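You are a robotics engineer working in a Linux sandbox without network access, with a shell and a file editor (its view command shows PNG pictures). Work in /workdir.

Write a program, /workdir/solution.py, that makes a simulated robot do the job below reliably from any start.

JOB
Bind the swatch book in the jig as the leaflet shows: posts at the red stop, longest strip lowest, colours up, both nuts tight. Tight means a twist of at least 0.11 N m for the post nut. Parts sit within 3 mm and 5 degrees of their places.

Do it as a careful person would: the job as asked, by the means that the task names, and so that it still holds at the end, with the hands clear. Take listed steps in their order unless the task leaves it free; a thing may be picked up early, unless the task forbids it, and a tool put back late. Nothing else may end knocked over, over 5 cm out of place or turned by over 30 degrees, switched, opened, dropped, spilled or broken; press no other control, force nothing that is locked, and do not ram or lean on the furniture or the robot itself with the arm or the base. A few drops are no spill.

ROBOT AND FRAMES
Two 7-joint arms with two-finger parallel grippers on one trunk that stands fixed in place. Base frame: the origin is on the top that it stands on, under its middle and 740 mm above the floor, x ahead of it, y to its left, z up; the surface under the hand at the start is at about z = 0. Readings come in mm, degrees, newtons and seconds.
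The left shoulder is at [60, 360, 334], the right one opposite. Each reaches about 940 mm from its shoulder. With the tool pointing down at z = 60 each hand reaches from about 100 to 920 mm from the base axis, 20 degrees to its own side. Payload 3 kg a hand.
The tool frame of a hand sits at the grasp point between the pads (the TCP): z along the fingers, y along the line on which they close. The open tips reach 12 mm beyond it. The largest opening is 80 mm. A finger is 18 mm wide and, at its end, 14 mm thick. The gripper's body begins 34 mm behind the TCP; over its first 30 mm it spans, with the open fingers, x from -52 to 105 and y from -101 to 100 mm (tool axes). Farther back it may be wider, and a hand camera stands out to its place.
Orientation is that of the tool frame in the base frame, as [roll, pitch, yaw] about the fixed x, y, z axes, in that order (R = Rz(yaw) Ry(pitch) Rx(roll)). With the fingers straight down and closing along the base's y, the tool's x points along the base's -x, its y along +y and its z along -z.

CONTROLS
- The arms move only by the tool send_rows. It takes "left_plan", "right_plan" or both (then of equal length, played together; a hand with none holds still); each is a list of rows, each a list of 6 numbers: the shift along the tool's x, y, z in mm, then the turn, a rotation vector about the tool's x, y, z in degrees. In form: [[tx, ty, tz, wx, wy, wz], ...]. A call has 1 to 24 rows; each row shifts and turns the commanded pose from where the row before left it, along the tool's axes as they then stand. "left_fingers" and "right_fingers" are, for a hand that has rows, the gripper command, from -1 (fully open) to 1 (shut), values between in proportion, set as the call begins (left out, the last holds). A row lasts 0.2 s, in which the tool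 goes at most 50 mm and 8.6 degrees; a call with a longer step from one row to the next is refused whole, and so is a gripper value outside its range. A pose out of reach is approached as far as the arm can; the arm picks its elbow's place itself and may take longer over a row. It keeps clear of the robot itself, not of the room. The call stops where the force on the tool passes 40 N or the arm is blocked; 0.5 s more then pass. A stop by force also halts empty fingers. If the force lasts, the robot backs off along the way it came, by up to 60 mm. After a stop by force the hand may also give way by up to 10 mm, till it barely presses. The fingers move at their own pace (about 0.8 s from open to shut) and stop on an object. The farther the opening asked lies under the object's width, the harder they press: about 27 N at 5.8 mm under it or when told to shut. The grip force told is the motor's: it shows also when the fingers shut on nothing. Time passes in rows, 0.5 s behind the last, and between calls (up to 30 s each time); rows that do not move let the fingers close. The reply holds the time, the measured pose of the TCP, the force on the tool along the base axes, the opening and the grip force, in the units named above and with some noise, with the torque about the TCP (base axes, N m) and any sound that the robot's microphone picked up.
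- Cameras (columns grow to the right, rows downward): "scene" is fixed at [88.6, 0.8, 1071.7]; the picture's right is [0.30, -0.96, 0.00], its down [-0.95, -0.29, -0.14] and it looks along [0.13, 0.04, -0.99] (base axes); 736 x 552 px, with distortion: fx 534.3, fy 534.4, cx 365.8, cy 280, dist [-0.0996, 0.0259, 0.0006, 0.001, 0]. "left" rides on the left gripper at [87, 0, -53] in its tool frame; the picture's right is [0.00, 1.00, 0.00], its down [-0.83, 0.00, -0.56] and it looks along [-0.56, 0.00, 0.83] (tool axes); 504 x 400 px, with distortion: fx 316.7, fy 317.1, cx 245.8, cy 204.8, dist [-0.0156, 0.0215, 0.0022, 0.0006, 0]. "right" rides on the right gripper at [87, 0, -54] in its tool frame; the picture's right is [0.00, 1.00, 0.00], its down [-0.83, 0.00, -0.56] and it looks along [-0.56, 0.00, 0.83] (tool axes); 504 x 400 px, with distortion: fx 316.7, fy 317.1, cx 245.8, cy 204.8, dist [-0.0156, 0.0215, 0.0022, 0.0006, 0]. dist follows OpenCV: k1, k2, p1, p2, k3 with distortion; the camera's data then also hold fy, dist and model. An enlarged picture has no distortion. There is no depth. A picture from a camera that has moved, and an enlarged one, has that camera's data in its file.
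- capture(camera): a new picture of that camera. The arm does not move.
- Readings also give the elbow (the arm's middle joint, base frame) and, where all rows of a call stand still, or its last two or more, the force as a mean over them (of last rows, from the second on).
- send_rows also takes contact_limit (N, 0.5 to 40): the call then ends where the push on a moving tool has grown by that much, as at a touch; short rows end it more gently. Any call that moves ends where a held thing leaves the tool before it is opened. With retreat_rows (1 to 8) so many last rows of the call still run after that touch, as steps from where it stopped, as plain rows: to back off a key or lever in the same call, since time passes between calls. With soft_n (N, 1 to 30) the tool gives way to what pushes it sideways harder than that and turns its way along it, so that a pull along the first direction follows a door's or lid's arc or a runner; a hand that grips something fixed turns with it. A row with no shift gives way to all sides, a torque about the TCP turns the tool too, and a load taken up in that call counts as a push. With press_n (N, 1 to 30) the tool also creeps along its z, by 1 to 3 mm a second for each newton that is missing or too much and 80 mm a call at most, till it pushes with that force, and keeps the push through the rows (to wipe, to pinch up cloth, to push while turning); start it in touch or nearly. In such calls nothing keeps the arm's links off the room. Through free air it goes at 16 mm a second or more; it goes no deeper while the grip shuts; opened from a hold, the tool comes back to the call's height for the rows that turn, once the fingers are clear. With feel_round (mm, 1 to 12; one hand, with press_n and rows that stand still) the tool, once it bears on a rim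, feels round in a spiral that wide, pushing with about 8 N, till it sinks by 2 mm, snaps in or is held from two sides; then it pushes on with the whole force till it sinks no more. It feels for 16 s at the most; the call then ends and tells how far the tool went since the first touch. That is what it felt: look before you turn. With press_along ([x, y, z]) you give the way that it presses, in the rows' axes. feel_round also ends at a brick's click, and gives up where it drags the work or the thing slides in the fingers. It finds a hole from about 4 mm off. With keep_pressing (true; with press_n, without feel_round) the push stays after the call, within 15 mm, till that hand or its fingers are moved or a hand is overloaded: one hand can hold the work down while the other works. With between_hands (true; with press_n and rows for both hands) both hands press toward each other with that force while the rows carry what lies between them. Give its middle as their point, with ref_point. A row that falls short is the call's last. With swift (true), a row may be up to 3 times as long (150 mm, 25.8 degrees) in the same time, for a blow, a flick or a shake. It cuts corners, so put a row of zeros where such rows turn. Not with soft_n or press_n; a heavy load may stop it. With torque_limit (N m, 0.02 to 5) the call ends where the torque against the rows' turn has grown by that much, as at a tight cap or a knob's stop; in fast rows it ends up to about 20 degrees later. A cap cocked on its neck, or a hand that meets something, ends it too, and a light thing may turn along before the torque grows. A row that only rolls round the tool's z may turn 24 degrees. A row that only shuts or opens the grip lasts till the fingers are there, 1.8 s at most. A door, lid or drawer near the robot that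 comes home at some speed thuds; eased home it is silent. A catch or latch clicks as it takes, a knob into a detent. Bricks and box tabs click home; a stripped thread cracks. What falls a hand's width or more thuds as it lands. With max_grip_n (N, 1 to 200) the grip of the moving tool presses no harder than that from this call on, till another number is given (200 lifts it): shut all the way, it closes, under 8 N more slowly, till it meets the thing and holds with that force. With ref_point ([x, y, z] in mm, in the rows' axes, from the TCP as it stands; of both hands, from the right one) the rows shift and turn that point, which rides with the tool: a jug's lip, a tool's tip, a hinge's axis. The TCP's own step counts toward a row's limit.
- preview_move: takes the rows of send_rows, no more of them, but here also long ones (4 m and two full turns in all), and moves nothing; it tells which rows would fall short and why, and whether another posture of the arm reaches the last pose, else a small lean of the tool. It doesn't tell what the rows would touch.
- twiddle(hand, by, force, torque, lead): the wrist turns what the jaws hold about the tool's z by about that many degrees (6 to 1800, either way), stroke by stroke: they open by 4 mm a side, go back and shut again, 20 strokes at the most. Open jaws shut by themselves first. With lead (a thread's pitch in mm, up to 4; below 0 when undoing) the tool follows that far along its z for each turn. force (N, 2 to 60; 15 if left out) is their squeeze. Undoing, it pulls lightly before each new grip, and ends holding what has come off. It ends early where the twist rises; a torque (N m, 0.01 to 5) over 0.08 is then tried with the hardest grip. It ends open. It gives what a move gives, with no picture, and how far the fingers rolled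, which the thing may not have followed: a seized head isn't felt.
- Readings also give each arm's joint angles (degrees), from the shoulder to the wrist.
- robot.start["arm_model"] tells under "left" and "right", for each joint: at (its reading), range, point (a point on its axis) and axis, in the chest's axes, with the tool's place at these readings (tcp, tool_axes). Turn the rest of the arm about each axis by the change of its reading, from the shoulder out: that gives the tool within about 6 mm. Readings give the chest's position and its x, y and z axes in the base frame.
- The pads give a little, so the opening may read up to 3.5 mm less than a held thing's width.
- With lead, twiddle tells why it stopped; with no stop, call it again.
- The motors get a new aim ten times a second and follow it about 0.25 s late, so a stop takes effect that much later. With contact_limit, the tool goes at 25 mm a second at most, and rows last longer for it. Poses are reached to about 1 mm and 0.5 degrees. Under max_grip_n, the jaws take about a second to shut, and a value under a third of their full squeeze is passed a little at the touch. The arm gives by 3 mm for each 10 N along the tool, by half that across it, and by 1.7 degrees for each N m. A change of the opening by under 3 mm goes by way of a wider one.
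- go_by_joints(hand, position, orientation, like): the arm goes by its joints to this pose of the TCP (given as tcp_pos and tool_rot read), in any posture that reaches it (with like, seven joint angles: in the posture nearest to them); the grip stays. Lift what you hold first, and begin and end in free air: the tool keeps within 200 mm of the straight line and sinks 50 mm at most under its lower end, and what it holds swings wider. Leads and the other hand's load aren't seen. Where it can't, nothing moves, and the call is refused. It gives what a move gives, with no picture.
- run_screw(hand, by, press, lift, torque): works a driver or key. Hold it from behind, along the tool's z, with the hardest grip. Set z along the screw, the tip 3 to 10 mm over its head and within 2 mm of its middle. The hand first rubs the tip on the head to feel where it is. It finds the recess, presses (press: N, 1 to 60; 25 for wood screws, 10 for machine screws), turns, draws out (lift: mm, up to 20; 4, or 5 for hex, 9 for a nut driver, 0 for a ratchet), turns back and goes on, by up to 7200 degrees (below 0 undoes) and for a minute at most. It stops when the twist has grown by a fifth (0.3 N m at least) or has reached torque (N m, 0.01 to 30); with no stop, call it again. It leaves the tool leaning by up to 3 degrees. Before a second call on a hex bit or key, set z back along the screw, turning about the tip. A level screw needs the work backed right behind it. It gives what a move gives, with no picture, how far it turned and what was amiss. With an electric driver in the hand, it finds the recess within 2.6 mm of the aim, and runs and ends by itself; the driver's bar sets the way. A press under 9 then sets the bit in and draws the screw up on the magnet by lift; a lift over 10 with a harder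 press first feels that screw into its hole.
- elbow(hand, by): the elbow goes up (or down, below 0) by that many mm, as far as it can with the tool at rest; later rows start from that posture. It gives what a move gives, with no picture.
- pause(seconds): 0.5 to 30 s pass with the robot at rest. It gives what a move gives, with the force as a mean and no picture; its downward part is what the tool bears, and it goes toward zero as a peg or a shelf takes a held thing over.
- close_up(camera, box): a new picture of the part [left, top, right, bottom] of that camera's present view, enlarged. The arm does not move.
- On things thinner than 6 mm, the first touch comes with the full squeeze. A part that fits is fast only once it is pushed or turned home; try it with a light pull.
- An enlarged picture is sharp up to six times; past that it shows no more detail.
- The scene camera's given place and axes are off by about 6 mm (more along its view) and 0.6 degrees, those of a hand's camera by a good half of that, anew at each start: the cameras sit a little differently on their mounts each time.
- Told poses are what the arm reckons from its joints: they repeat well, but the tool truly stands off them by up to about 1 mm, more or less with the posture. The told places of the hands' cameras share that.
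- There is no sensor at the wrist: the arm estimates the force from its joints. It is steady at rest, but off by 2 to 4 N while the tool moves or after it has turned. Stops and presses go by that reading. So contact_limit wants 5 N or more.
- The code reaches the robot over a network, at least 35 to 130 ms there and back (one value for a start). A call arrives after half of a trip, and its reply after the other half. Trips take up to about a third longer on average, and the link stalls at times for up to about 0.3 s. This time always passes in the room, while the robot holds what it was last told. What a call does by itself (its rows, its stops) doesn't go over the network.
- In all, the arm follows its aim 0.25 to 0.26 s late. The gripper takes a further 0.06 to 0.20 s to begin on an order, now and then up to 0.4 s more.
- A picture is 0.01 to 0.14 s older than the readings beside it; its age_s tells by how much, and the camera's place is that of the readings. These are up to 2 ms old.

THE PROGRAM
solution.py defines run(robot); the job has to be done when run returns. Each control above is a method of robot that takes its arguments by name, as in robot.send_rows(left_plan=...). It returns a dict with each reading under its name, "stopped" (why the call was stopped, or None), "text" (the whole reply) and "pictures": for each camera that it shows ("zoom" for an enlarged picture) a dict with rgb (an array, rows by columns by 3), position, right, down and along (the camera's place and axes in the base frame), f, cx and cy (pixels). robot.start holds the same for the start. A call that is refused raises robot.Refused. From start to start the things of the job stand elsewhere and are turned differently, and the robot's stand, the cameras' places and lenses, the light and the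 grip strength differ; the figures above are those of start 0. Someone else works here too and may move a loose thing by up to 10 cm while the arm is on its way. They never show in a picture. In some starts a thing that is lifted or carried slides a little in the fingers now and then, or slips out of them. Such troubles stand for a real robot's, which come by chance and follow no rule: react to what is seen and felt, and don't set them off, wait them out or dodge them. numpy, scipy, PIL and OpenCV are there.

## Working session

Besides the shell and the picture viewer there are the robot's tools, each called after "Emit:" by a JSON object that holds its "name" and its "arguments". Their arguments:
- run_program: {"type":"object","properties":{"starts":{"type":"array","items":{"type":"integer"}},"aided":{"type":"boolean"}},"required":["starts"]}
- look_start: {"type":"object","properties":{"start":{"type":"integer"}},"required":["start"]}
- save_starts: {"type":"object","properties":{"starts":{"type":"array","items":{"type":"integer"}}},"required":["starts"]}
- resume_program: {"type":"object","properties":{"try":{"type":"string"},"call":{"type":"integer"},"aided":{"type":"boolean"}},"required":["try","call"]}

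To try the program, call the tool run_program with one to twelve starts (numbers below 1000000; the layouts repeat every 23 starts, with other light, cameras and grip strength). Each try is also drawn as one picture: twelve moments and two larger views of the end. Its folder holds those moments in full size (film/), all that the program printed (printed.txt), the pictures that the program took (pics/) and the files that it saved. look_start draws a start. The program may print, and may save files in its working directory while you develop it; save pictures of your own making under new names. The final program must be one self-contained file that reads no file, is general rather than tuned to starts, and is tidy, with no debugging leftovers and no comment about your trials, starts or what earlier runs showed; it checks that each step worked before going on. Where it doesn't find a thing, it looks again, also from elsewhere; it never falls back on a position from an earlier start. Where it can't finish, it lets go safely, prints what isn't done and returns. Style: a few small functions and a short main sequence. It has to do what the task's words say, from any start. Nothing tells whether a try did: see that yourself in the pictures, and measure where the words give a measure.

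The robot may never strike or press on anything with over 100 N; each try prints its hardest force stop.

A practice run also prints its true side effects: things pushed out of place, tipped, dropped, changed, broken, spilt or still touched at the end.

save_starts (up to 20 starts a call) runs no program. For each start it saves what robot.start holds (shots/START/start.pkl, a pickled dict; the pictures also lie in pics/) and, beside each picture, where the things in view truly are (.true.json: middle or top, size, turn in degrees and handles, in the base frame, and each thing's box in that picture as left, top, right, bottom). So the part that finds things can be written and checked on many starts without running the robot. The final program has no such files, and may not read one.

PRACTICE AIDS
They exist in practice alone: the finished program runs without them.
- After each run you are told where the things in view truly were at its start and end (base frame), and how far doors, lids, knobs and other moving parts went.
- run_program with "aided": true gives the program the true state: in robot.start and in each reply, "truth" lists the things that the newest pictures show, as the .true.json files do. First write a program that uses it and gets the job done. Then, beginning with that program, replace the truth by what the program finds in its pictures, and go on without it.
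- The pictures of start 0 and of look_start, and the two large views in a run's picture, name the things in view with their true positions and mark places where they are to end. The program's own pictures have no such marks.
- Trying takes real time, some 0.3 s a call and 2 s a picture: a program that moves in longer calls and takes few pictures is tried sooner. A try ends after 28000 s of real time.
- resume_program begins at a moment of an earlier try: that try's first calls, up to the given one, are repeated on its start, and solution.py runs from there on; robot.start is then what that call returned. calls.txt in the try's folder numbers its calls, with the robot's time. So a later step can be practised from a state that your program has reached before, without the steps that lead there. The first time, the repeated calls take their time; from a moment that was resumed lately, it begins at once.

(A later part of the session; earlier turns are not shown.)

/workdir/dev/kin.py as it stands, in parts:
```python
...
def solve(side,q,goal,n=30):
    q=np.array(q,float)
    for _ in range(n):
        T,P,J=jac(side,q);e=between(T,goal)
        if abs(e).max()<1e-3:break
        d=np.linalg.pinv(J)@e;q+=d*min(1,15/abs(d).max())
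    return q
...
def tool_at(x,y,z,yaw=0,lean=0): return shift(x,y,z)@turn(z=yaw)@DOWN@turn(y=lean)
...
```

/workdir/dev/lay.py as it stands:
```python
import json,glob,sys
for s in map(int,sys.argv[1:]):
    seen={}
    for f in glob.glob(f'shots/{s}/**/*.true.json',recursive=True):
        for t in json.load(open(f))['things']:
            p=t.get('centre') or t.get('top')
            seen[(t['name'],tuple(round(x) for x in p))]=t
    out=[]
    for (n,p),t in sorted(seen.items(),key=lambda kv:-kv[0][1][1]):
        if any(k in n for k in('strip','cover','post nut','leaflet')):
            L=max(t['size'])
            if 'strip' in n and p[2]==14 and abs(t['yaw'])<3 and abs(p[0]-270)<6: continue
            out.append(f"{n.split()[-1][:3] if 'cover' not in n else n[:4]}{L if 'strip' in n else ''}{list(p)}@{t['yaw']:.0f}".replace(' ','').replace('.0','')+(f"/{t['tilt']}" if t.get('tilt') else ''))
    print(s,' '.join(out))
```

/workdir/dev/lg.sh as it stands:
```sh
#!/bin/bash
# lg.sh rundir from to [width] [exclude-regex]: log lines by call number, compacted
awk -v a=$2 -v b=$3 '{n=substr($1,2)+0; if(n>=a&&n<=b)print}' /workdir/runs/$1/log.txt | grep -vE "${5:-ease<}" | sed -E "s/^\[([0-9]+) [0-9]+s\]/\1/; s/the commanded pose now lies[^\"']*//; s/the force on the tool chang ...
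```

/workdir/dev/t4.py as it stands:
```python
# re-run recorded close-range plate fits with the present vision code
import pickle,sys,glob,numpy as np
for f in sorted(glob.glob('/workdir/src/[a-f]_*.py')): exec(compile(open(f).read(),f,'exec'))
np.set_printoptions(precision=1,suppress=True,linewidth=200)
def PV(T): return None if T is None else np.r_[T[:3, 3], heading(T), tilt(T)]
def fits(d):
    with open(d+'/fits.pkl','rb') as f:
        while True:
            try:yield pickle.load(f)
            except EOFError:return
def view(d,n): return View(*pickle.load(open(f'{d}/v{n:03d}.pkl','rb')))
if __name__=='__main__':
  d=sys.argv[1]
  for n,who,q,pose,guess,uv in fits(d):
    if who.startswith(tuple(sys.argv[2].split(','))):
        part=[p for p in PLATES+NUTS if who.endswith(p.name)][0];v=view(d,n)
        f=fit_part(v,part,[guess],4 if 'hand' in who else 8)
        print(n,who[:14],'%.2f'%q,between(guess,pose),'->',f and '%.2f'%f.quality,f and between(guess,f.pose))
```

```bash
cd /workdir && dev/lg.sh 018_start6 303 400 330 "ease<|FIT sight" | head -90; python dev/lay.py 0 1 2 3 4 5 6 7 8 9 10 11
```

```text
303 >> bind front cover -> None
303 ===== first nut
303 >> choose first nut -> (11.9 left-1 (11.7 60 0 -5 23.4 0))
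304 glide<change_posture l [221.9 167.9 125.4] [179.8 -0.3 28.7] w 79.9 q [128 24 -92 157 -133 -32 23] 
305 swing<change_posture l [277.8 52.4 96.2] [165.7 -5.6 29.7] w 79.9 q [87 7 -44 161 -66 -4 -41] 
306 swing<change_posture l [286.0 90.9 134.2] [-179.9 0.1 27.0] w 79.9 q [50 -9 0 165 0 24 -103] 
307 glide<travel l [365.0 120.3 97.2] [-179.9 0.3 -151.4] w 79.9 q [34 4 4 158 -2 18 68] 
308 glide<travel l [378.4 126.4 91.2] [-179.9 -0.1 -120.0] w 79.9 q [36 6 1 157 0 17 96] 
309 >> choose first nut -> (11.1 left0 (11.7 60 0 -5 23.4 0))
310 pick<fetch l [377.9 126.2 45.2] [-179.9 -0.1 -120.1] w 35.3 q [36 15 0 156 0 9 96] 
316 pick<fetch l [377.0 127.6 17.1] [-179.8 -0.3 -119.8] w 35.3 q [36 21 1 154 0 5 96] {cl8} 
317 fingers<pick l [377.2 126.8 17.1] [179.9 0.1 -119.8] w 23.0 q [36 21 0 154 0 5 97] 
318 pick<fetch l [377.0 127.3 46.9] [179.9 0.1 -119.8] w 23.0 q [37 15 0 156 0 10 96] 
319 FIT in_hand first nut view 319 [376.87 126.79 30.09 0. 0.01] q 0.86 moved [-0.22 -0.42 0.25 0. -0. -0. ]
319 >> pick left0 first nut -> [0.54 -0.17 16.81 60.2 179.87]
320 glide<change_posture l [302.8 97.1 127.9] [179.7 0.0 66.4] w 23.0 q [41 -7 6 164 2 22 -67] 
321 glide<change_posture l [286.4 89.9 135.4] [-179.9 0.0 27.2] w 23.0 q [47 -9 4 165 1 24 -104] 
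322 swing<change_posture l [302.3 61.6 134.3] [173.4 -6.7 29.7] w 23.0 q [58 -5 -9 163 -23 15 -80] 
323 swing<change_posture l [295.1 35.7 130.4] [166.0 -8.1 31.0] w 23.0 q [53 -1 -6 161 -48 7 -56] 
324 swing<change_posture l [270.7 27.1 121.9] [161.7 -4.8 29.7] w 23.0 q [80 2 -35 160 -72 -2 -33] 
325 swing<change_posture l [239.7 46.6 112.1] [162.4 -0.1 27.7] w 23.0 q [97 6 -54 158 -97 -10 -9] 
326 swing<change_posture l [218.2 96.1 110.0] [169.1 2.8 26.7] w 23.0 q [110 10 -68 156 -125 -19 18] 
327 swing<change_posture l [222.4 169.2 125.6] [-179.9 -0.2 28.8] w 23.0 q [125 15 -85 154 -148 -28 40] 
328 glide<travel l [269.0 280.0 84.0] [179.7 0.4 30.2] w 23.0 q [73 13 -65 160 -140 -19 0] 
329 FIT in_hand first nut view 329 [269.63 280.56 67.23 150. 0.37] q 0.79 moved [-0.12 -0.4 0.05 0. -0. -0. ]
329 FIT note_book view 329 [270.66 299.48 19.14 90.19 0. ] q 0.67 moved [0.42 1.09 0.14 -0. -0. 0.03]
329 >> look_at_book left-1 first nut -> [0.95 -0.26 16.76 60.2 179.87]
334 screw_on<deliver l [270.3 371.0 65.5] [179.8 0.1 30.2] w 23.0 q [34 12 -53 163 -134 -13 -33] {cl8} ["stopped in row 8 (left hand): LIMIT; "] STOP
335 FIT in_hand first nut view 335 [271.23 371.58 48.98 150. 0.11] q 0.74 moved [-0.23 -0.07 0.25 0. -0. -0. ]
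336 turn_tight<screw_on l [269.9 372.4 63.1] [179.7 -0.1 -141.1] w 37.6 q [9 11 -18 158 -165 -12 -164] {'by': 720 'force': 15 'torque': 0.16 'lead': 1.0} ['fingers rolled: 710.0' 'strokes: 8'] 
337 turn_tight<screw_on l [269.0 372.7 61.0] [179.5 -0.2 -143.2] w 37.4 q [9 11 -17 158 -165 -12 -166] {'by': 720 'force': 15 'torque': 0.16 'lead': 1.0} ['fingers rolled: 420.0' 'strokes: 7'] 
338 turn_tight<screw_on l [269.2 371.0 58.2] [179.8 -0.1 -134.4] w 37.3 q [6 12 -15 158 -165 -11 -158] {'by': 720 'force': 15 'torque': 0.16 'lead': 1.0} ['fingers rolled: 410.0' 'strokes: 7'] 
339 turn_tight<screw_on l [270.2 372.0 55.9] [-180.0 0.2 -135.1] w 36.5 q [5 12 -14 158 -165 -10 -158] {'by': 720 'force': 15 'torque': 0.16 'lead': 1.0} ['fingers rolled: 420.0' 'strokes: 7'] 
339 >> turn_tight left-1 first nut -> None
339 >> screw_on left-1 first nut -> True
340 let_go<deliver l [270.3 372.0 90.6] [-180.0 0.1 -135.1] w 36.5 q [36 6 -45 159 -165 -17 -158] 
341 deliver l [270.3 372.1 90.5] [179.9 0.1 -135.1] w 79.9 q [36 6 -45 159 -165 -17 -158] 
342 >> bind first nut -> None
342 ===== second nut
342 >> choose second nut -> (12.2 left-1 (11.7 0 0 -5 23.4 0))
343 glide<change_posture l [222.2 168.8 125.7] [179.8 0.1 28.7] w 79.9 q [128 23 -91 157 -134 -32 23] 
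344 swing<change_posture l [278.7 49.8 99.0] [165.1 -5.6 29.4] w 79.9 q [90 7 -47 161 -66 -4 -41] 
345 swing<change_posture l [286.5 90.9 134.5] [-179.9 -0.1 27.0] w 79.9 q [51 -9 -1 165 -1 24 -102] 
346 glide<travel l [449.7 121.0 90.4] [-179.9 -0.3 -180.0] w 79.9 q [42 13 -10 145 7 22 27] 
347 >> choose second nut -> (11.2 left0 (11.7 0 0 -5 23.4 0))
348 pick<fetch l [450.7 119.7 44.5] [180.0 0.2 179.9] w 35.6 q [40 21 -7 144 10 15 25] 
354 pick<fetch l [449.6 119.9 16.1] [179.8 -0.2 179.9] w 35.6 q [39 26 -5 142 11 12 24] {cl8} 
355 fingers<pick l [449.6 119.9 16.1] [179.8 -0.2 179.9] w 22.9 q [39 26 -5 142 11 12 24] 
356 pick<fetch l [449.9 119.8 46.8] [179.8 -0.1 179.9] w 22.9 q [41 21 -7 144 9 16 25] 
357 FIT in_hand second nut view 357 [450.3 119.63 30.84 -0. 0.1 ] q 0.74 moved [-0.21 -0.32 0.32 0. -0.01 -0. ]
357 >> pick left0 second nut -> [-0.43 -0.22 15.96 -0.1 179.72]
358 glide<change_posture l [285.2 90.1 133.4] [-180.0 -0.2 143.1] w 22.9 q [51 -9 -1 165 0 24 13] 
359 swing<change_posture l [315.8 68.1 132.8] [-172.5 8.1 141.3] w 22.9 q [36 -4 16 163 30 13 -16] 
360 swing<change_posture l [344.3 79.0 125.9] [-172.8 15.9 141.6] w 22.9 q [40 0 14 161 58 3 -43] 
361 swing<change_posture l [345.4 115.6 115.3] [-177.9 18.5 142.1] w 22.9 q [7 5 49 159 87 -7 -71] 
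362 swing<change_posture l [302.4 154.2 110.2] [177.1 12.5 142.6] w 22.9 q [-10 10 69 156 118 -18 -100] 
363 swing<change_posture l [219.7 167.1 126.0] [179.9 0.0 141.2] w 22.9 q [-24 14 84 154 149 -28 -131] 
364 glide<travel l [301.2 403.7 84.5] [179.9 -0.2 -60.0] w 22.9 q [-50 13 48 154 151 -19 -35] 
365 FIT in_hand second nut view 365 [301.06 404.4 68.22 120.1 0.1 ] q 0.79 moved [0.31 -0.03 -0.31 -0. 0. -0. ]
365 FIT note_book view 365 [271.15 301.36 19.05 90.25 0.01] q 0.67 moved [1.88 -0.5 0.05 0. -0.01 0.06]
365 >> look_at_book left1 second nut -> [-0.73 -0.26 16.28 -0.1 179.72]
370 screw_on<deliver l [271.5 321.2 69.5] [179.7 -0.3 -59.8] w 22.9 q [-23 11 44 160 148 -14 -8] {cl8} ["stopped in row 5 (left hand): LIMIT; "] STOP
371 FIT in_hand second nut view 371 [271.33 321.76 53.23 120.3 0.15] q 0.76 moved [-0.08 0.04 0.01 0. -0. -0. ]
372 screw_on<deliver l [271.3 321.0 76.9] [179.7 0.2 -59.8] w 22.9 q [-27 10 47 159 151 -16 -12] 
377 screw_on<deliver l [271.7 320.3 69.5] [179.9 -0.2 -59.8] w 22.9 q [-22 11 44 160 147 -14 -7] {cl8} ["stopped in row 4 (left hand): LIMIT; "] STOP
378 FIT in_hand second nut view 378 [271.63 320.82 53.3 120.3 0.09] q 0.79 moved [-0.11 -0.01 0.07 0. -0.01 -0. ]
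379 screw_on<deliver l [271.7 320.5 77.7] [179.7 -0.3 -60.0] w 22.9 q [-29 10 49 159 152 -16 -13] 
384 screw_on<deliver l [270.4 320.1 64.8] [-180.0 -0.2 -59.9] w 22.9 q [-18 12 40 160 145 -13 -3] {cl8} ["stopped in row 7 (left hand): LIMIT; "] STOP
385 FIT in_hand second nut view 385 [270.32 320.55 48.62 120.2 0.19] q 0.79 moved [-0.05 0.07 0.02 -0. -0. -0. ]
386 turn_tight<screw_on l [269.9 319.0 63.2] [-179.5 -0.5 120.0] w 36.4 q [-53 31 79 170 97 -31 -133] {'by': 720 'force': 15 'torque': 0.16 'lead': 1.0} ['fingers rolled: 720.0' 'strokes: 5'] 
387 turn_tight<screw_on l [269.6 320.8 62.5] [-179.6 -0.7 119.1] w 37.3 q [-53 31 79 170 96 -31 -134] {'by': 720 'force': 15 'torque': 0.16 'lead': 1.0} ['fingers rolled: 720.0' 'strokes: 5'] 
388 turn_tight<screw_on l [269.8 319.4 60.9] [179.4 -0.9 117.6] w 36.2 q [-50 29 77 171 94 -29 -131] {'by': 720 'force': 15 'torque': 0.16 'lead': 1.0} ['fingers rolled: 720.0' 'strokes: 5'] 
389 turn_tight<screw_on l [269.8 319.6 61.5] [179.7 -1.3 101.1] w 36.2 q [-50 30 78 171 94 -30 -148] {'by': 720 'force': 15 'torque': 0.16 'lead': 1.0} ['fingers rolled: 2.0' 'strokes: 2' 'stopped: the twist at the wrist rose to the torque asked for'] STOP
389 >> turn_tight left1 second nut -> 2162.0
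389 >> screw_on left1 second nut -> True
390 let_go<deliver l [270.3 319.9 91.0] [179.6 -1.3 101.0] w 36.2 q [-61 27 90 168 112 -31 -165] 
391 deliver l [270.3 319.9 90.7] [179.7 -1.3 101.1] w 79.9 q [-61 27 90 168 112 -31 -165] 
392 >> bind second nut -> None
393 glide<travel l [319.5 356.4 90.0] [180.0 -0.4 -78.0] w 37.3 q [-40 14 49 152 152 -21 -44] 
394 glide<travel l [270.7 373.7 89.3] [180.0 -0.1 0.0] w 37.3 q [-46 7 48 159 162 -17 20] 
395 try_nut l [270.7 373.6 60.1] [179.9 -0.1 0.4] w 37.3 q [-26 12 34 161 146 -12 41] {cl10} 
396 turn_tight<try_nut l [268.4 371.8 59.4] [-179.9 -0.4 -11.6] w 37.3 q [-28 11 39 163 139 -11 39] {'by': 720 'force': 15 'torque': 0.16 'lead': 1.0} ['fingers rolled: 212.0' 'strokes: 4' 'stopped: the twist at the wrist rose to the torque asked for'] STOP
396 >> turn_tight left1 first nut -> 212.0
397 let_go<try_nut l [268.3 371.2 90.1] [-179.8 -0.4 -11.6] w 37.3 q [-54 7 59 160 158 -17 15] 
397 >> try_nut first nut -> False
398 glide<travel l [271.1 322.2 90.0] [179.9 0.3 0.2] w 37.3 q [-37 8 55 159 158 -18 39] 
399 try_nut l [271.4 320.4 60.3] [-179.9 0.0 0.2] w 37.3 q [-14 12 38 161 141 -12 61] {cl10} 
400 turn_tight<try_nut l [271.5 320.4 60.0] [-179.9 -0.1 -9.1] w 36.2 q [-16 12 41 161 138 -12 56] {'by': 720 'force': 15 'torque': 0.16 'lead': 1.0} ['fingers rolled: 2.0' 'strokes: 2' 'stopped: the twist at the wrist rose to the torque asked for'] STOP
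400 >> turn_tight left1 second nut -> 2.0
0 str154[243,382,13]@-10/8 back[192,58,24]@-69/5 lea[603,0,133]@-90 fron[180,-129,2]@-28 nut[482,-248,12]@140 nut[372,-265,12]@149 str165[309,-377,13]@9/7
1 str154[281,376,14]@-7 str143[235,231,12]@2/8 str99[259,152,14]@2 back[428,146,25]@-100/4 lea[606,-17,133]@-91 fron[146,-68,2]@29 nut[441,-178,12]@110 nut[426,-296,12]@31 str165[308,-374,13]@6/8
2 str154[276,697,14]@-5 str143[237,526,12]@-2/9 str99[277,450,14]@-1 lea[604,300,133]@-90 back[389,272,28]@143/13 fron[270,150,14]@0 nut[359,142,12]@147 nut[473,70,12]@55 str165[321,-82,11]@-6/7
3 str154[228,805,11]@8/22 back[429,599,19]@88 lea[590,363,133]@-88 fron[383,284,2]@13 nut[442,203,12]@-119 nut[369,143,12]@-21 str165[333,-13,8]@19/15
4 str154[335,700,10]@-12/6 back[364,453,25]@-104/4 lea[584,340,133]@-91 nut[430,171,12]@143 fron[274,151,14]@2 nut[384,125,12]@-171 str165[253,-108,11]@-10/23
5 str154[386,372,2]@0 back[414,214,19]@-60 lea[606,-15,133]@-88 fron[154,-83,2]@5 nut[411,-188,12]@4 nut[467,-313,12]@127 str165[390,-400,2]@7
6 str154[256,678,14]@-1 str143[223,531,11]@-1/7 str99[274,458,14]@3 lea[591,290,133]@-89 back[424,259,26]@-86/20 fron[243,152,13]@2/15 nut[377,127,12]@-5 nut[450,120,12]@-175 str165[334,-102,10]@-10/6
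7 str154[229,697,11]@5/7 str99[258,449,14]@5 back[411,401,19]@-43 lea[604,300,133]@-90 nut[361,169,12]@136 nut[409,153,12]@79 fron[270,150,14]@0 str110[264,8,14]@-2 str165[192,-101,9]@18/5
8 back[412,556,19]@40 str99[152,491,2]@0 nut[369,296,12]@-6 fron[270,250,14]@0 nut[433,149,12]@125 str165[304,17,13]@3/8
9 str154[181,736,12]@3/8 str132[216,644,14]@-2 str143[220,575,14]@0 str99[220,500,14]@0 lea[562,361,133]@-90 back[353,261,28]@-60/6 fron[83,243,2]@6 str121[216,131,14]@-2 nut[330,130,12]@137 str110[220,50,14]@0 str165[182,-58,12]@11/14
10 str154[215,515,9]@2/17 back[377,216,26]@110/5 lea[583,198,133]@-96 fron[276,-51,14]@-3 nut[475,-154,12]@-64 nut[417,-246,12]@-36 str165[280,-309,12]@13/13
11 str154[278,370,14]@2 back[420,159,19]@128 lea[606,38,133]@-91 fron[270,-150,14]@0 nut[380,-213,12]@144 str110[263,-297,14]@0 nut[420,-320,12]@179 str165[238,-410,10]@-9/20
```

```bash
cd /workdir && cut -c1-330 runs/019_start8/log.txt | sed -E "s/, / /g; s/ +/ /g" | head -70
```

```text
[3 530s] _run_code<_run_module_as_main l [269.1 433.1 69.9] [179.8 -0.1 90.0] F [-2.9 5.2 -2.3] w 49.1 q [32 16 -67 164 -123 -17 0] {'by': 30} ['left hand out of reach approached as far as the arm can: row 1' 'stops so far: 3 the hardest at 40 N'] 
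[4 530s] _run_code l [269.6 432.9 67.2] [179.8 -0.1 90.0] F [-1.3 4.9 -1.8] w 49.1 q [30 16 -65 164 -122 -17 -2] ['stops so far: 3 the hardest at 40 N'] 
[5 532s] gj<_run_code l [269.1 432.8 69.6] [179.8 0.1 90.1] F [-3.1 5.2 -2.2] w 49.1 q [10 12 -40 159 -148 -14 30] ['stops so far: 3 the hardest at 40 N'] 
[6 533s] _run_code l [269.8 433.4 67.4] [179.8 0.0 90.1] F [-3.5 5.3 -2.0] w 49.1 q [9 12 -39 159 -147 -14 28] ['stops so far: 3 the hardest at 40 N'] 
[7 534s] _run_code l [268.3 432.4 88.9] [-179.9 -0.4 89.9] F [-1.0 4.5 -2.9] w 49.1 q [25 9 -51 158 -159 -18 44] ['stops so far: 3 the hardest at 40 N'] 
[8 536s] _run_code l [285.4 442.6 90.5] [-180.0 -0.2 20.2] F [-3.4 7.8 -2.5] w 49.1 q [19 10 -46 155 -157 -19 -28] ['stops so far: 3 the hardest at 40 N'] 
[9 537s] gj<_run_code l [285.4 442.5 90.6] [-180.0 -0.2 20.3] F [-3.6 7.6 -3.0] w 49.1 q [19 10 -46 155 -157 -19 -28] ['stops so far: 3 the hardest at 40 N'] 
[9 537s] PV 20 0 90 left hand would fall short: row 7 8 9 10 11 12 13 (row 7: the arm would meet the robot's body; short by 4.0 mm and 0.0 degrees; no clear posture reaches the last pose from here)
[9 537s] PV 20 0 50 left hand would fall short: row 11 12 13 (row 11: the arm would meet the robot's body; short by 10.0 mm and 0.0 degrees; no clear posture reaches the last pose from here)
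[9 537s] PV 20 0 14 left hand would fall short: row 11 12 13 (row 11: the arm would meet the robot's body; short by 12.0 mm and 0.0 degrees; no clear posture reaches the last pose from here)
[10 539s] _run_code l [285.9 442.4 90.0] [-179.9 -0.1 64.6] F [-3.8 7.1 -2.7] w 49.1 q [29 13 -59 156 -147 -20 5] ['stops so far: 3 the hardest at 40 N'] 
[11 540s] gj<_run_code l [285.4 442.5 89.9] [180.0 -0.1 64.5] F [-2.2 7.0 -4.5] w 49.1 q [20 11 -48 155 -156 -19 14] ['stops so far: 3 the hardest at 40 N'] 
[11 540s] PV 20 45 90 left hand would fall short: row 8 9 10 11 12 13 (row 8: the arm would meet the robot's body; short by 10.0 mm and 0.0 degrees; no clear posture reaches the last pose from here)
[11 540s] PV 20 45 50 left hand would fall short: row 10 11 12 13 (row 10: the arm would meet the robot's body; short by 8.0 mm and 0.0 degrees; no clear posture reaches the last pose from here)
[11 540s] PV 20 45 14 left hand would fall short: row 10 11 12 13 (row 10: the arm would meet the robot's body; short by 8.0 mm and 0.0 degrees; no clear posture reaches the last pose from here)
[12 542s] _run_code l [285.7 441.5 90.3] [-179.9 0.0 109.8] F [-1.6 4.2 -1.6] w 49.1 q [32 14 -62 156 -145 -21 47] ['stops so far: 3 the hardest at 40 N'] 
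[13 543s] gj<_run_code l [285.7 441.6 90.4] [-179.6 0.0 109.9] F [-0.7 4.8 -0.5] w 49.1 q [20 11 -48 154 -155 -20 60] ['stops so far: 3 the hardest at 40 N'] 
[13 543s] PV 20 90 90 left hand would fall short: row 6 7 8 9 10 11 12 13 (row 6: the arm would meet the robot's body; short by 10.0 mm and 0.0 degrees; no clear posture reaches the last pose from here)
[13 543s] PV 20 90 50 left hand would fall short: row 5 6 7 8 9 10 11 12 13 (row 5: the arm would meet the robot's body; short by 4.0 mm and 0.0 degrees; no clear posture reaches the last pose from here)
[13 543s] PV 20 90 14 left hand would fall short: row 5 6 7 8 9 10 11 12 13 (row 5: the arm would meet the robot's body; short by 4.0 mm and 0.0 degrees; no clear posture reaches the last pose from here)
[14 547s] _run_code l [285.8 441.4 90.0] [-179.7 -0.1 -25.1] F [-3.4 9.3 -3.6] w 48.9 q [20 10 -47 155 -157 -19 -74] ['stops so far: 3 the hardest at 40 N'] 
[15 548s] gj<_run_code l [285.8 441.3 90.0] [-179.7 -0.1 -24.9] F [-3.6 8.8 -3.7] w 48.9 q [20 10 -47 155 -156 -19 -74] ['stops so far: 3 the hardest at 40 N'] 
[15 548s] PV 20 -45 90 left hand would fall short: row 7 8 9 10 11 12 13 (row 7: the arm would meet the robot's body; short by 4.0 mm and 0.0 degrees; no clear posture reaches the last pose from here)
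[15 548s] PV 20 -45 50 left hand would fall short: row 8 9 10 11 12 13 (row 8: the arm would meet the robot's body; short by 5.0 mm and 0.0 degrees; no clear posture reaches the last pose from here)
[15 548s] PV 20 -45 14 left hand would fall short: row 8 9 10 11 12 13 (row 8: the arm would meet the robot's body; short by 6.0 mm and 0.0 degrees; no clear posture reaches the last pose from here)
[16 551s] _run_code l [198.1 557.0 90.4] [180.0 -0.3 54.7] F [-1.2 5.6 -3.5] w 48.9 q [1 15 -67 157 -140 -21 -50] ['stops so far: 3 the hardest at 40 N'] 
[17 552s] gj<_run_code l [198.1 556.8 90.8] [179.9 -0.3 54.8] F [-2.7 5.8 -3.8] w 48.9 q [-9 12 -55 156 -150 -20 -37] ['stops so far: 3 the hardest at 40 N'] 
[17 552s] PV 55 0 90 left hand would fall short: row 8 9 10 11 12 13 (row 8: the arm would meet the robot's body; short by 10.0 mm and 0.0 degrees; no clear posture reaches the last pose from here)
[17 552s] PV 55 0 50 left hand would fall short: row 11 12 13 (row 11: the arm would meet the robot's body; short by 6.0 mm and 0.0 degrees; no clear posture reaches the last pose from here; it does with the tool turned by [-25.0 17.0 0.0] degrees about the base axes)
[17 552s] PV 55 0 14 left hand would fall short: row 11 12 13 (row 11: the arm would meet the robot's body; short by 6.0 mm and 0.0 degrees; no clear posture reaches the last pose from here; it does with the tool turned by [-25.0 17.0 0.0] degrees about the base axes)
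[18 554s] _run_code l [197.7 556.9 90.1] [-180.0 -0.1 99.7] F [-1.3 4.1 -1.4] w 48.9 q [1 15 -68 158 -139 -22 -6] ['stops so far: 3 the hardest at 40 N'] 
[19 555s] gj<_run_code l [197.8 556.6 90.3] [-179.8 0.0 99.8] F [-2.4 5.3 -3.1] w 48.9 q [-12 12 -51 155 -153 -20 12] ['stops so far: 3 the hardest at 40 N'] 
[19 555s] PV 55 45 90 left hand would fall short: row 7 8 9 10 11 12 13 (row 7: the arm would meet the robot's body; short by 4.0 mm and 0.0 degrees; no clear posture reaches the last pose from here)
[19 555s] PV 55 45 50 left hand would fall short: row 11 12 13 (row 11: the arm would meet the robot's body; short by 10.0 mm and 0.0 degrees; no clear posture reaches the last pose from here)
[19 555s] PV 55 45 14 left hand would fall short: row 11 12 13 (row 11: the arm would meet the robot's body; short by 11.0 mm and 0.0 degrees; no clear posture reaches the last pose from here)
[20 557s] _run_code l [197.9 556.9 89.6] [179.9 -0.1 144.8] F [-1.1 1.6 -0.7] w 48.9 q [-1 14 -65 157 -142 -21 43] ['stops so far: 3 the hardest at 40 N'] 
[21 558s] gj<_run_code l [197.6 556.7 89.5] [179.9 -0.1 144.8] F [-0.9 1.4 -1.2] w 48.9 q [-13 11 -50 155 -154 -20 57] ['stops so far: 3 the hardest at 40 N'] 
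[21 558s] PV 55 90 90 left hand would fall short: row 6 7 8 9 10 11 12 13 (row 6: the arm would meet the robot's body; short by 6.0 mm and 0.0 degrees; no clear posture reaches the last pose from here)
[21 558s] PV 55 90 50 left hand would fall short: row 6 7 8 9 10 11 12 13 (row 6: the arm would meet the robot's body; short by 9.0 mm and 0.0 degrees; no clear posture reaches the last pose from here)
[21 558s] PV 55 90 14 left hand would fall short: row 6 7 8 9 10 11 12 13 (row 6: the arm would meet the robot's body; short by 9.0 mm and 0.0 degrees; no clear posture reaches the last pose from here)
[22 562s] _run_code l [197.5 557.1 89.8] [179.8 0.0 10.3] F [-2.5 8.5 -2.7] w 48.9 q [-15 11 -48 155 -154 -20 -77] ['stops so far: 3 the hardest at 40 N'] 
[23 563s] gj<_run_code l [197.8 557.1 89.7] [179.9 0.0 10.3] F [-1.8 7.4 -3.0] w 48.9 q [-19 10 -43 154 -158 -19 -72] ['stops so far: 3 the hardest at 40 N'] 
[23 563s] PV 55 -45 90 left hand would fall short: row 7 8 9 10 11 12 13 (row 7: the arm would meet the robot's body; short by 4.0 mm and 0.0 degrees; no clear posture reaches the last pose from here)
[23 563s] PV 55 -45 50 left hand would fall short: row 9 10 11 12 13 (row 9: the arm would meet the robot's body; short by 10.0 mm and 0.0 degrees; no clear posture reaches the last pose from here)
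[23 563s] PV 55 -45 14 left hand would fall short: row 9 10 11 12 13 (row 9: the arm would meet the robot's body; short by 11.0 mm and 0.0 degrees; no clear posture reaches the last pose from here)
[24 566s] _run_code l [80.6 599.1 89.8] [-179.9 -0.2 84.9] F [-1.3 6.0 -2.1] w 48.9 q [-29 15 -67 157 -140 -21 -50] ['stops so far: 3 the hardest at 40 N'] 
[25 567s] gj<_run_code l [80.9 599.0 89.3] [-179.9 -0.3 84.9] F [-2.5 4.6 -2.3] w 48.9 q [-41 12 -53 156 -152 -19 -35] ['stops so far: 3 the hardest at 40 N'] 
[25 567s] PV 85 0 90 left hand would fall short: row 7 8 9 10 11 12 13 (row 7: the arm would meet the robot's body; short by 4.0 mm and 0.0 degrees; no clear posture reaches the last pose from here)
[25 567s] PV 85 0 50 left hand would fall short: row 12 13 (row 12: the arm would meet the robot's body; short by 10.0 mm and 0.0 degrees; no clear posture reaches the last pose from here; it does with the tool turned by [-30.0 3.0 0.0] degrees about the base axes)
[25 567s] PV 85 0 14 left hand would fall short: row 11 12 13 (row 11: the arm would meet the robot's body; short by 4.0 mm and 0.0 degrees; no clear posture reaches the last pose from here; it does with the tool turned by [-30.0 3.0 0.0] degrees about the base axes)
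[26 569s] _run_code l [80.3 599.0 90.5] [-179.8 -0.2 130.1] F [-1.2 2.7 -1.7] w 48.9 q [-29 15 -67 157 -140 -22 -3] ['stops so far: 3 the hardest at 40 N'] 
[27 570s] gj<_run_code l [79.9 598.5 90.1] [-179.8 -0.2 130.0] F [-1.2 3.4 -0.8] w 48.9 q [-42 11 -51 155 -154 -20 13] ['stops so far: 3 the hardest at 40 N'] 
[27 570s] PV 85 45 90 left hand would fall short: row 8 9 10 11 12 13 (row 8: the arm would meet the robot's body; short by 10.0 mm and 0.0 degrees; no clear posture reaches the last pose from here)
[27 570s] PV 85 45 50 left hand would fall short: row 9 10 11 12 13 (row 9: the arm would meet the robot's body; short by 10.0 mm and 0.0 degrees; no clear posture reaches the last pose from here)
[27 570s] PV 85 45 14 left hand would fall short: row 9 10 11 12 13 (row 9: the arm would meet the robot's body; short by 10.0 mm and 0.0 degrees; no clear posture reaches the last pose from here)
[28 572s] _run_code l [81.6 599.6 90.3] [179.9 0.3 174.8] F [0.5 -0.1 -0.2] w 48.9 q [-32 14 -64 157 -142 -21 43] ['stops so far: 3 the hardest at 40 N'] 
[29 573s] gj<_run_code l [81.8 599.3 90.0] [179.9 0.3 174.8] F [0.2 -0.7 0.0] w 48.9 q [-43 11 -50 155 -153 -20 56] ['stops so far: 3 the hardest at 40 N'] 
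[29 573s] PV 85 90 90 left hand would fall short: row 7 8 9 10 11 12 13 (row 7: the arm would meet the robot's body; short by 10.0 mm and 0.0 degrees; no clear posture reaches the last pose from here)
[29 573s] PV 85 90 50 left hand would fall short: row 6 7 8 9 10 11 12 13 (row 6: the arm would meet the robot's body; short by 5.0 mm and 0.0 degrees; no clear posture reaches the last pose from here)
[29 573s] PV 85 90 14 left hand would fall short: row 6 7 8 9 10 11 12 13 (row 6: the arm would meet the robot's body; short by 5.0 mm and 0.0 degrees; no clear posture reaches the last pose from here)
[30 577s] _run_code l [81.0 599.3 90.3] [-180.0 0.1 40.4] F [-2.1 8.4 -1.8] w 48.9 q [-46 11 -46 154 -156 -20 -74] ['stops so far: 3 the hardest at 40 N'] 
[31 578s] gj<_run_code l [81.0 599.2 90.1] [-180.0 0.1 40.4] F [-3.2 7.4 -2.0] w 48.9 q [-46 11 -46 154 -156 -20 -74] ['stops so far: 3 the hardest at 40 N'] 
[31 578s] PV 85 -45 90 left hand would fall short: row 7 8 9 10 11 12 13 (row 7: the arm would meet the robot's body; short by 4.0 mm and 0.0 degrees; no clear posture reaches the last pose from here)
[31 578s] PV 85 -45 50 left hand would fall short: row 9 10 11 12 13 (row 9: the arm would meet the robot's body; short by 5.0 mm and 0.0 degrees; no clear posture reaches the last pose from here)
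[31 578s] PV 85 -45 14 left hand would fall short: row 9 10 11 12 13 (row 9: the arm would meet the robot's body; short by 6.0 mm and 0.0 degrees; no clear posture reaches the last pose from here)
```

```bash
cd /workdir && cat dev/kin.py | head -60; dev/lg.sh 018_start8 318 336 260 "FIT sight"
```

```text
import pickle,numpy as np,sys
exec(open('/workdir/src/a_head.py').read())
from scipy.optimize import least_squares
np.set_printoptions(precision=1,suppress=True,linewidth=200)
S=pickle.load(open('/workdir/shots/0/start.pkl','rb'))
def model(side):
    m=S['arm_model'][side];c=np.array(S['chest position'])
    return dict(at=np.array(m['at']),rng=np.array(m['range']),p=np.array(m['point'])+c,a=np.array(m['axis']),tcp=np.array(m['tcp'])+c,R=np.array(m['tool_axes']).T)
M={s:model(s) for s in('left','right')}
def fk(side,q,full=False):
    m=M[side];T=np.eye(4);P=[];A=[]
    for i in range(7):
        P.append(apply(T,m['p'][i]));A.append(T[:3,:3]@m['a'][i])
        T=T@shift(*m['p'][i])@turn(*(m['a'][i]/np.linalg.norm(m['a'][i])*(q[i]-m['at'][i])))@shift(*-m['p'][i])
    E=shift(*m['tcp']);E[:3,:3]=Rotation.from_matrix(m['R']).as_matrix()
    return (T@E,np.array(P),np.array(A)) if full else T@E
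def jac(side,q):
    T,P,A=fk(side,q,True)
    return T,P,np.r_[(np.radians(np.cross(A,T[:3,3]-P))@T[:3,:3]).T,(A@T[:3,:3]).T]
def solve(side,q,goal,n=30):
    q=np.array(q,float)
    for _ in range(n):
        T,P,J=jac(side,q);e=between(T,goal)
        if abs(e).max()<1e-3:break
        d=np.linalg.pinv(J)@e;q+=d*min(1,15/abs(d).max())
    return q
def manifold(side,q,goal,step=12,n=90):
    q=solve(side,q,goal,100);last=None;out=[]
    for k in range(n):
        T,P,J=jac(side,q);v=np.linalg.svd(J)[2][-1]
        if (last is None and v[4]<0) or (last is not None and v@last<0):v=-v
        last=v;out.append((q.copy(),P));q=solve(side,q+step*v,goal)
    return out
def tool_at(x,y,z,yaw=0,lean=0): return shift(x,y,z)@turn(z=yaw)@DOWN@turn(y=lean)
if __name__=='__main__':
    m=M['left'];print(m['at'],m['rng'].T,m['p'],m['a'],sep='\n');print(M['right']['rng'].T,M['right']['a'])
    print(fk('left',[-35,-61,113,170,108,58,-25])[:3,3])
    for goal in [tool_at(270,316,70,90)]:
        for q,P in manifold('left',[12,0,0,170,0,20,100],goal,20,36):print(q,'elbow',P[3],'wrist',P[5])
318 pick<fetch l [269.4 99.7 19.5] [179.6 -0.5 179.8] w 55.9 q [47 17 0 164 -15 0 62] {cl8} [] 
319 fingers<pick l [269.4 99.7 19.4] [179.6 -0.5 179.8] w 49.1 q [47 17 0 164 -15 0 62] [] 
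320 pick<fetch l [269.7 100.4 49.4] [179.6 -0.5 179.8] w 49.1 q [40 10 8 166 -12 6 59] [] 
321 FIT in_hand orange strip view 321 [270.61 100.32 44.92 -179.99 0.64] q 0.94 moved [-0.12 0.39 -0.01 0.35 -0.16 -0.01]
321 >> pick left0 orange strip -> [-0.94 -0.11 4.47 179.8 179.31]
322 glide<change_posture l [286.0 89.5 134.5] [-180.0 0.2 27.1] w 49.1 q [47 -9 3 165 2 24 -104] [] 
323 swing<change_posture l [301.0 61.6 133.9] [173.5 -6.8 29.6] w 49.1 q [58 -5 -9 163 -24 15 -79] [] 
324 swing<change_posture l [295.6 36.0 129.8] [166.0 -7.7 30.7] w 49.1 q [54 -1 -6 161 -47 6 -57] [] 
325 swing<change_posture l [270.1 27.1 122.0] [161.4 -4.9 29.7] w 49.1 q [81 3 -36 159 -76 -2 -30] [] 
326 swing<change_posture l [239.0 46.4 112.7] [162.3 0.2 27.8] w 49.1 q [98 7 -54 158 -99 -11 -7] [] 
327 swing<change_posture l [218.4 96.4 110.0] [169.1 2.7 27.1] w 49.1 q [111 10 -69 156 -124 -19 17] [] 
328 swing<change_posture l [222.1 169.2 125.6] [179.8 0.1 28.8] w 49.1 q [125 15 -85 154 -147 -28 39] [] 
329 glide<travel l [323.9 411.5 86.0] [179.2 -0.1 90.1] w 49.1 q [46 23 -70 155 -124 -26 15] [] 
330 FIT in_hand orange strip view 330 [323.86 410.45 81.42 90.34 0.25] q 0.96 moved [-0.11 -0. -0.1 -0.14 0.19 0.03]
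330 FIT note_book view 330 [269.36 399.14 19.13 90.37 0.01] q 0.70 moved [-0.62 -0.3 0.13 0. -0.01 0.09]
330 >> look_at_book left-1 orange strip -> [-1.05 -0.11 4.57 179.76 179.44]
331 ease<thread l [269.3 432.9 69.9] [179.7 -0.1 90.0] w 49.1 q [32 15 -67 164 -123 -17 0] [] 
332 ease<thread l [269.2 433.0 69.8] [179.8 -0.1 90.0] w 49.1 q [32 16 -67 164 -123 -17 0] [ "stopped in row 1 (left hand): the arm was blocked (arm near the robot's body); the commanded pose is now the measured one"] STOP
332 >> thread left-1 orange strip -> False
332 >> free_spot left-1 orange strip -> [380. 540. 3. 90. 0.]
333 glide<travel l [380.4 540.4 21.6] [179.4 0.0 89.9] w 49.1 q [-5 35 -34 132 -130 -25 9] [] 
334 set_down<deliver l [379.6 540.8 13.1] [179.5 0.0 89.9] w 49.1 q [-7 36 -32 132 -129 -24 8] {cl8} [] 
335 fingers<let_go l [379.4 541.0 13.2] [179.2 0.4 89.9] w 58.1 q [-8 36 -32 132 -128 -24 7] [] 
336 let_go<set_down l [379.6 541.4 89.8] [179.2 0.4 90.0] w 58.1 q [6 29 -46 133 -139 -33 18] [] 
336 >> set_down left-1 orange strip -> None
```

```bash
cd /workdir && cp -r src dev/src_018 && python - <<'E'
import sys;sys.path.insert(0,'dev')
from kin import *
for r in (155,170,190,210,240,300,360):
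  for z in (14,50,90):
    goal=tool_at(60+r,360,z,180)
    q=solve('left',[30,12,-35,158,-150,-15,-20],goal,100);print(r,z,q)
E
cat dev/x5.py; cat dev/t7.py
```

```text
155 14 [ -23.3   17.8    7.2  166.7 -153.4    4.9  -42.9]
155 50 [  -3.8    7.8  -12.3  169.6 -149.5   -3.3  -46.4]
155 90 [  45.    -1.9  -42.3  168.3 -185.6  -13.2    8.2]
170 14 [ -20.5   18.3    5.   164.6 -150.9    3.2  -44.7]
170 50 [   1.5    9.1  -16.3  167.1 -148.4   -4.9  -46.1]
170 90 [  44.3    0.6  -45.1  165.6 -178.2  -14.    -2.6]
190 14 [ -16.3   19.     1.6  161.8 -147.5    1.   -47.3]
190 50 [   6.8   11.   -19.7  163.6 -148.3   -7.1  -44.1]
190 90 [  40.4    3.6  -44.3  162.3 -170.4  -15.3  -13. ]
210 14 [ -11.6   19.9   -2.4  159.  -144.    -1.4  -49.8]
210 50 [  10.6   13.   -21.9  160.  -148.3   -9.2  -42.2]
210 90 [  36.9    6.2  -42.2  159.1 -165.3  -16.8  -19.3]
240 14 [  -2.9   21.9   -9.1  154.  -142.2   -5.5  -49.1]
240 50 [  14.4   16.1  -24.1  154.6 -148.3  -12.5  -39.9]
240 90 [  32.9   10.   -39.1  154.1 -160.5  -19.1  -24.2]
300 14 [   9.8   27.5  -18.9  142.9 -141.3  -13.8  -45. ]
300 50 [  18.8   22.6  -26.6  143.4 -148.   -18.9  -36.7]
300 90 [  28.6   17.2  -35.1  143.4 -155.5  -24.3  -27.8]
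360 14 [  15.8   34.   -23.5  130.7 -142.8  -21.7  -39.2]
360 50 [  20.9   29.5  -28.2  131.5 -147.3  -25.6  -34.1]
360 90 [  26.4   24.6  -33.2  131.8 -152.9  -30.1  -28.2]

def _run(robot):
    bench = Bench(robot)
    bench.search(NUTS[0])
    nut = min(NUTS, key=lambda n: bench.loose[n][0, 3])
    def truth():
        r = robot.capture(camera='scene')
        dbg('TRUTH', [t for t in robot.truth if 'post nut' in t['name']])
    for k in range(6):
        fails = []
        for _ in range(4):
            if nut not in bench.loose: bench.search(nut)
            arm, held = fetch(bench, nut, fails)
            if held is not None: break
        else: break
        tip_over(bench, arm, nut)
        if arm.loaded: set_down(bench, arm, nut, held)
        arm.move(raised(arm.pose), opening=80)
        bench.sight(nut, arm.look())
        dbg('TRUTH', [t for t in robot.truth if 'post nut' in t['name']])
    for a in bench.arms: a.park()
def tip_over(bench, arm, nut):
    tool = tipping(bench, arm, nut)
    if tool is None:
        return
    above = shift(z=70) @ tool
    if arm.travel(above @ turn(y=-TIPPING), tool) and arm.move(above, tool, contact_limit=10):
        if bench.jig[1, 3] < 50:
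            arm.move(shift(z=-28) @ tool, pace=1.3, contact_limit=6)
            arm.move(shift(z=3) @ arm.pose)
        arm.fingers(WIDTH)
        bench.loose[nut] = level(tool, 0)
    if tilt(arm.pose) > 10:
        arm.move(above, above @ turn(y=-TIPPING))
exec(open('/workdir/dev/t4.py').read().split("if __name__")[0])
sys.path.insert(0,'/workdir');from mont import mont
cases=[('016_start0',n,xy,k) for ns,xy,k in (((13,15),(372,-265),0),((29,31,33,50,52),(418,-223.5),90),((66,68,70,72,74),(415,-196),90),((88,90,92,94,96),(396,-162),180),((110,112,114,135,137),(383,-123),90),((151,153,155),(379,-180),180)) for n in ns]
cases+=[('016_start7',n,(139.5,60),0) for n in (38,40,42,64,66)]
def crop(v,c,pose,R=26):
    u=v.project(c);s=v.focal/np.linalg.norm(c-v.camera[:3,3]);k=200/(2*R*s)
    M=np.array([[k,0,100-k*u[0]],[0,k,100-k*u[1]]]);im=np.uint8(np.clip(cv2.warpAffine(v.rgb,M,(200,200),flags=cv2.INTER_CUBIC)*1.3,0,255))
    if pose is not None:
        for p in v.project(apply(pose,nut_outline(apply(inverse(pose),v.camera[:3,3]))[0][0][:,:3]))[::2]:
            cv2.circle(im,tuple(np.round((M@[*p,1])*16).astype(int).tolist()),8,(0,255,255),-1,cv2.LINE_AA,4)
    return im
if __name__=='__main__':
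  ims=[]
  for d,n,xy,k in cases:
    v=view('/workdir/runs/'+d,n);fits=[fit_nut(v,g,8) for g in lookalikes(NUTS[0],shift(*xy))]
    f=max(fits,key=lambda f:f.support);ly=sorted(fits[2:],key=lambda f:-f.support)
    print(n,k,'up %.2f down %.2f'%(fits[0].support,fits[1].support),'lying',' '.join('%.2f@%d'%(f.support,heading(f.pose)) for f in ly[:5]))
    im=crop(v,np.r_[xy,11.6],f.pose);cv2.putText(im,str(n),(3,14),0,.5,(255,255,0),1);ims.append(im)
  mont(ims,'/tmp/a.png',8)
```

```bash
cd /workdir && dev/lg.sh 018_start4 360 400 250 "ease<|FIT sight|swing<"; dev/lg.sh 018_start7 400 414 250 "ease<|FIT sight|swing<"
```

```text
360 FIT in_hand second nut view 360 [429.25 171.59 30.41 0. 0.01] q 0.80 moved [-0.58 0.09 0.47 0. -0. 0. ]
360 >> pick left0 second nut -> [0.08 -0.05 17.19 0.2 179.78]
361 glide<change_posture l [286.6 89.5 134.9] [-180.0 -0.2 143.0] w 23.2 q [47 -9 4 165 1 24 12] 
367 glide<travel l [285.9 402.5 92.1] [-179.7 0.2 -38.0] w 23.2 q [-52 9 49 156 157 -19 -19] 
368 glide<travel l [269.6 410.3 85.7] [179.9 0.3 -30.0] w 23.2 q [-52 9 46 158 158 -17 -15] 
369 FIT in_hand second nut view 369 [269.53 410.38 68.38 149.8 0.35] q 0.86 moved [0.09 -0.01 -0.13 -0. -0.01 -0. ]
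369 FIT note_book view 369 [271.23 300.36 18.87 89.89 0.01] q 0.77 moved [1.13 0.75 -0.13 -0. 0.01 -0.02]
369 >> look_at_book left1 second nut -> [-0.02 -0.07 17.32 0.2 179.79]
374 screw_on<deliver l [271.2 320.2 68.2] [-179.8 0.2 -29.9] w 22.8 q [-17 11 39 160 148 -14 22] {cl8} ["stopped in row 6 (left hand): LIMIT; "] STOP
376 screw_on<deliver l [271.1 320.0 76.0] [-179.8 0.2 -29.9] w 22.8 q [-22 10 43 159 152 -15 17] 
381 screw_on<deliver l [271.2 320.4 68.0] [-179.8 0.2 -29.9] w 22.8 q [-17 11 39 160 148 -14 22] {cl8} ["stopped in row 5 (left hand): LIMIT; "] STOP
383 screw_on<deliver l [270.9 320.5 76.4] [-179.8 0.2 -29.9] w 22.8 q [-23 10 43 159 152 -15 17] 
388 screw_on<deliver l [269.7 320.4 68.1] [-179.4 0.2 -29.9] w 22.8 q [-16 11 38 160 148 -14 24] {cl8} ["stopped in row 6 (left hand): LIMIT; "] STOP
390 screw_on<deliver l [269.2 320.8 75.3] [-179.4 0.2 -29.9] w 22.8 q [-21 10 42 160 151 -15 19] 
395 screw_on<deliver l [273.8 320.1 65.6] [-179.5 0.1 -29.9] w 22.8 q [-14 12 36 160 146 -13 25] {cl8} ["stopped in row 7 (left hand): LIMIT; "] STOP
397 turn_tight<screw_on l [270.5 319.9 65.3] [-179.6 -0.8 20.2] w 0.0 q [-5 10 26 159 154 -12 66] {'by': 720 'force': 15 'torque': 0.16 'lead': 1.0} ['fingers rolled: 311.0' 'strokes: 3' 'stopped: the grip shut on nothing'] STOP
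397 >> turn_tight left1 second nut -> None
397 >> screw_on left1 second nut -> True
398 let_go<deliver l [270.5 320.7 90.2] [-179.6 -0.8 20.1] w 0.0 q [-20 6 37 159 165 -17 52] 
399 deliver l [270.6 320.7 89.9] [-179.6 -0.8 20.2] w 80.0 q [-20 6 37 159 165 -17 51] 
400 FIT find_part second nut view 400 [246.5 389.12 11.9 -115.71 90. ] q 0.57 moved [1.5 11.62 11.9 87.75 55.15 -87.75]
400 FIT find_part second nut view 400 [217.22 303. 31.53 36.32 90. ] q 0.65 moved [-12.78 -7. 11.53 -28.44 86.7 28.44]
400 FIT find_part second nut view 400 [253.49 305.46 54.67 113.58 90.01] q 0.78 moved [5.99 -12.04 11.67 -86.27 56.47 86.25]
400 >> choose second nut -> (1090.6 left1 (11.7 180 -20 -5 23.4 0))
400 fingers<pick l [360.8 168.2 17.9] [179.9 0.0 -30.4] w 23.1 q [7 35 35 134 127 -25 57] 
401 pick<fetch l [360.4 168.4 47.5] [179.9 0.0 -30.4] w 23.1 q [1 32 41 135 131 -28 52] 
402 FIT in_hand second nut view 402 [360.52 168.47 30.07 0. 0.03] q 0.86 moved [-0.09 0.27 0.16 -0. -0.01 0. ]
402 >> pick left1 second nut -> [0.07 -0.16 17.43 149.6 179.93]
403 glide<travel l [267.8 409.8 85.2] [-179.9 0.0 -29.9] w 23.1 q [-66 10 63 161 147 -17 -1] 
404 FIT in_hand second nut view 404 [267.79 409.98 67.62 0.5 0.17] q 0.86 moved [-0.16 0.05 -0.15 0. 0. -0. ]
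404 FIT note_book view 404 [271.67 299.58 18.94 89.97 0.01] q 0.57 moved [0.42 -0.64 -0.06 0. 0.01 -0.05]
404 >> look_at_book left1 second nut -> [-0.1 -0.12 17.58 149.6 179.93]
409 screw_on<deliver l [272.1 319.8 67.2] [179.8 -0.1 -30.4] w 22.8 q [-27 12 50 161 138 -14 33] {cl8} ["stopped in row 7 (left hand): LIMIT; "] STOP
411 turn_tight<screw_on l [271.8 319.5 65.9] [-179.9 0.2 -111.1] w 0.0 q [-32 13 59 164 128 -15 -33] {'by': 720 'force': 15 'torque': 0.16 'lead': 1.0} ['fingers rolled: 260.0' 'strokes: 2' 'stopped: the grip shut on nothing'] STOP
411 >> turn_tight left1 second nut -> None
411 >> screw_on left1 second nut -> True
412 let_go<deliver l [271.3 319.4 90.7] [-179.8 0.3 -111.1] w 0.0 q [-52 12 76 162 141 -19 -50] 
413 deliver l [271.2 319.4 90.5] [-179.9 0.2 -111.1] w 79.9 q [-52 12 76 162 141 -19 -50] 
414 FIT find_part second nut view 414 [354.85 317.35 31.48 117.45 89.99] q 0.56 moved [4.85 -7.65 11.48 -88.95 54.03 88.97]
414 FIT find_part second nut view 414 [275.26 365.78 31.47 3.17 90. ] q 0.58 moved [-12.24 0.78 11.47 -2.49 89.98 2.49]
414 FIT find_part second nut view 414 [272.74 391.02 31.23 0. 0. ] q 0.55 moved [0.24 1.02 0.23 -0. 0. 0. ]
414 FIT find_part second nut view 414 [270.18 371.65 42.94 0. 0.01] q 0.57 moved [0.18 1.65 -0.06 -0. -0.01 0. ]
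414 FIT find_part second nut view 414 [286.8 336.72 55.2 122.87 89.99] q 0.77 moved [9.3 -5.78 12.2 -92.69 50.46 92.71]
414 >> choose second nut -> (108.7 left1 (11.7 0 0 -5 23.4 35))
```

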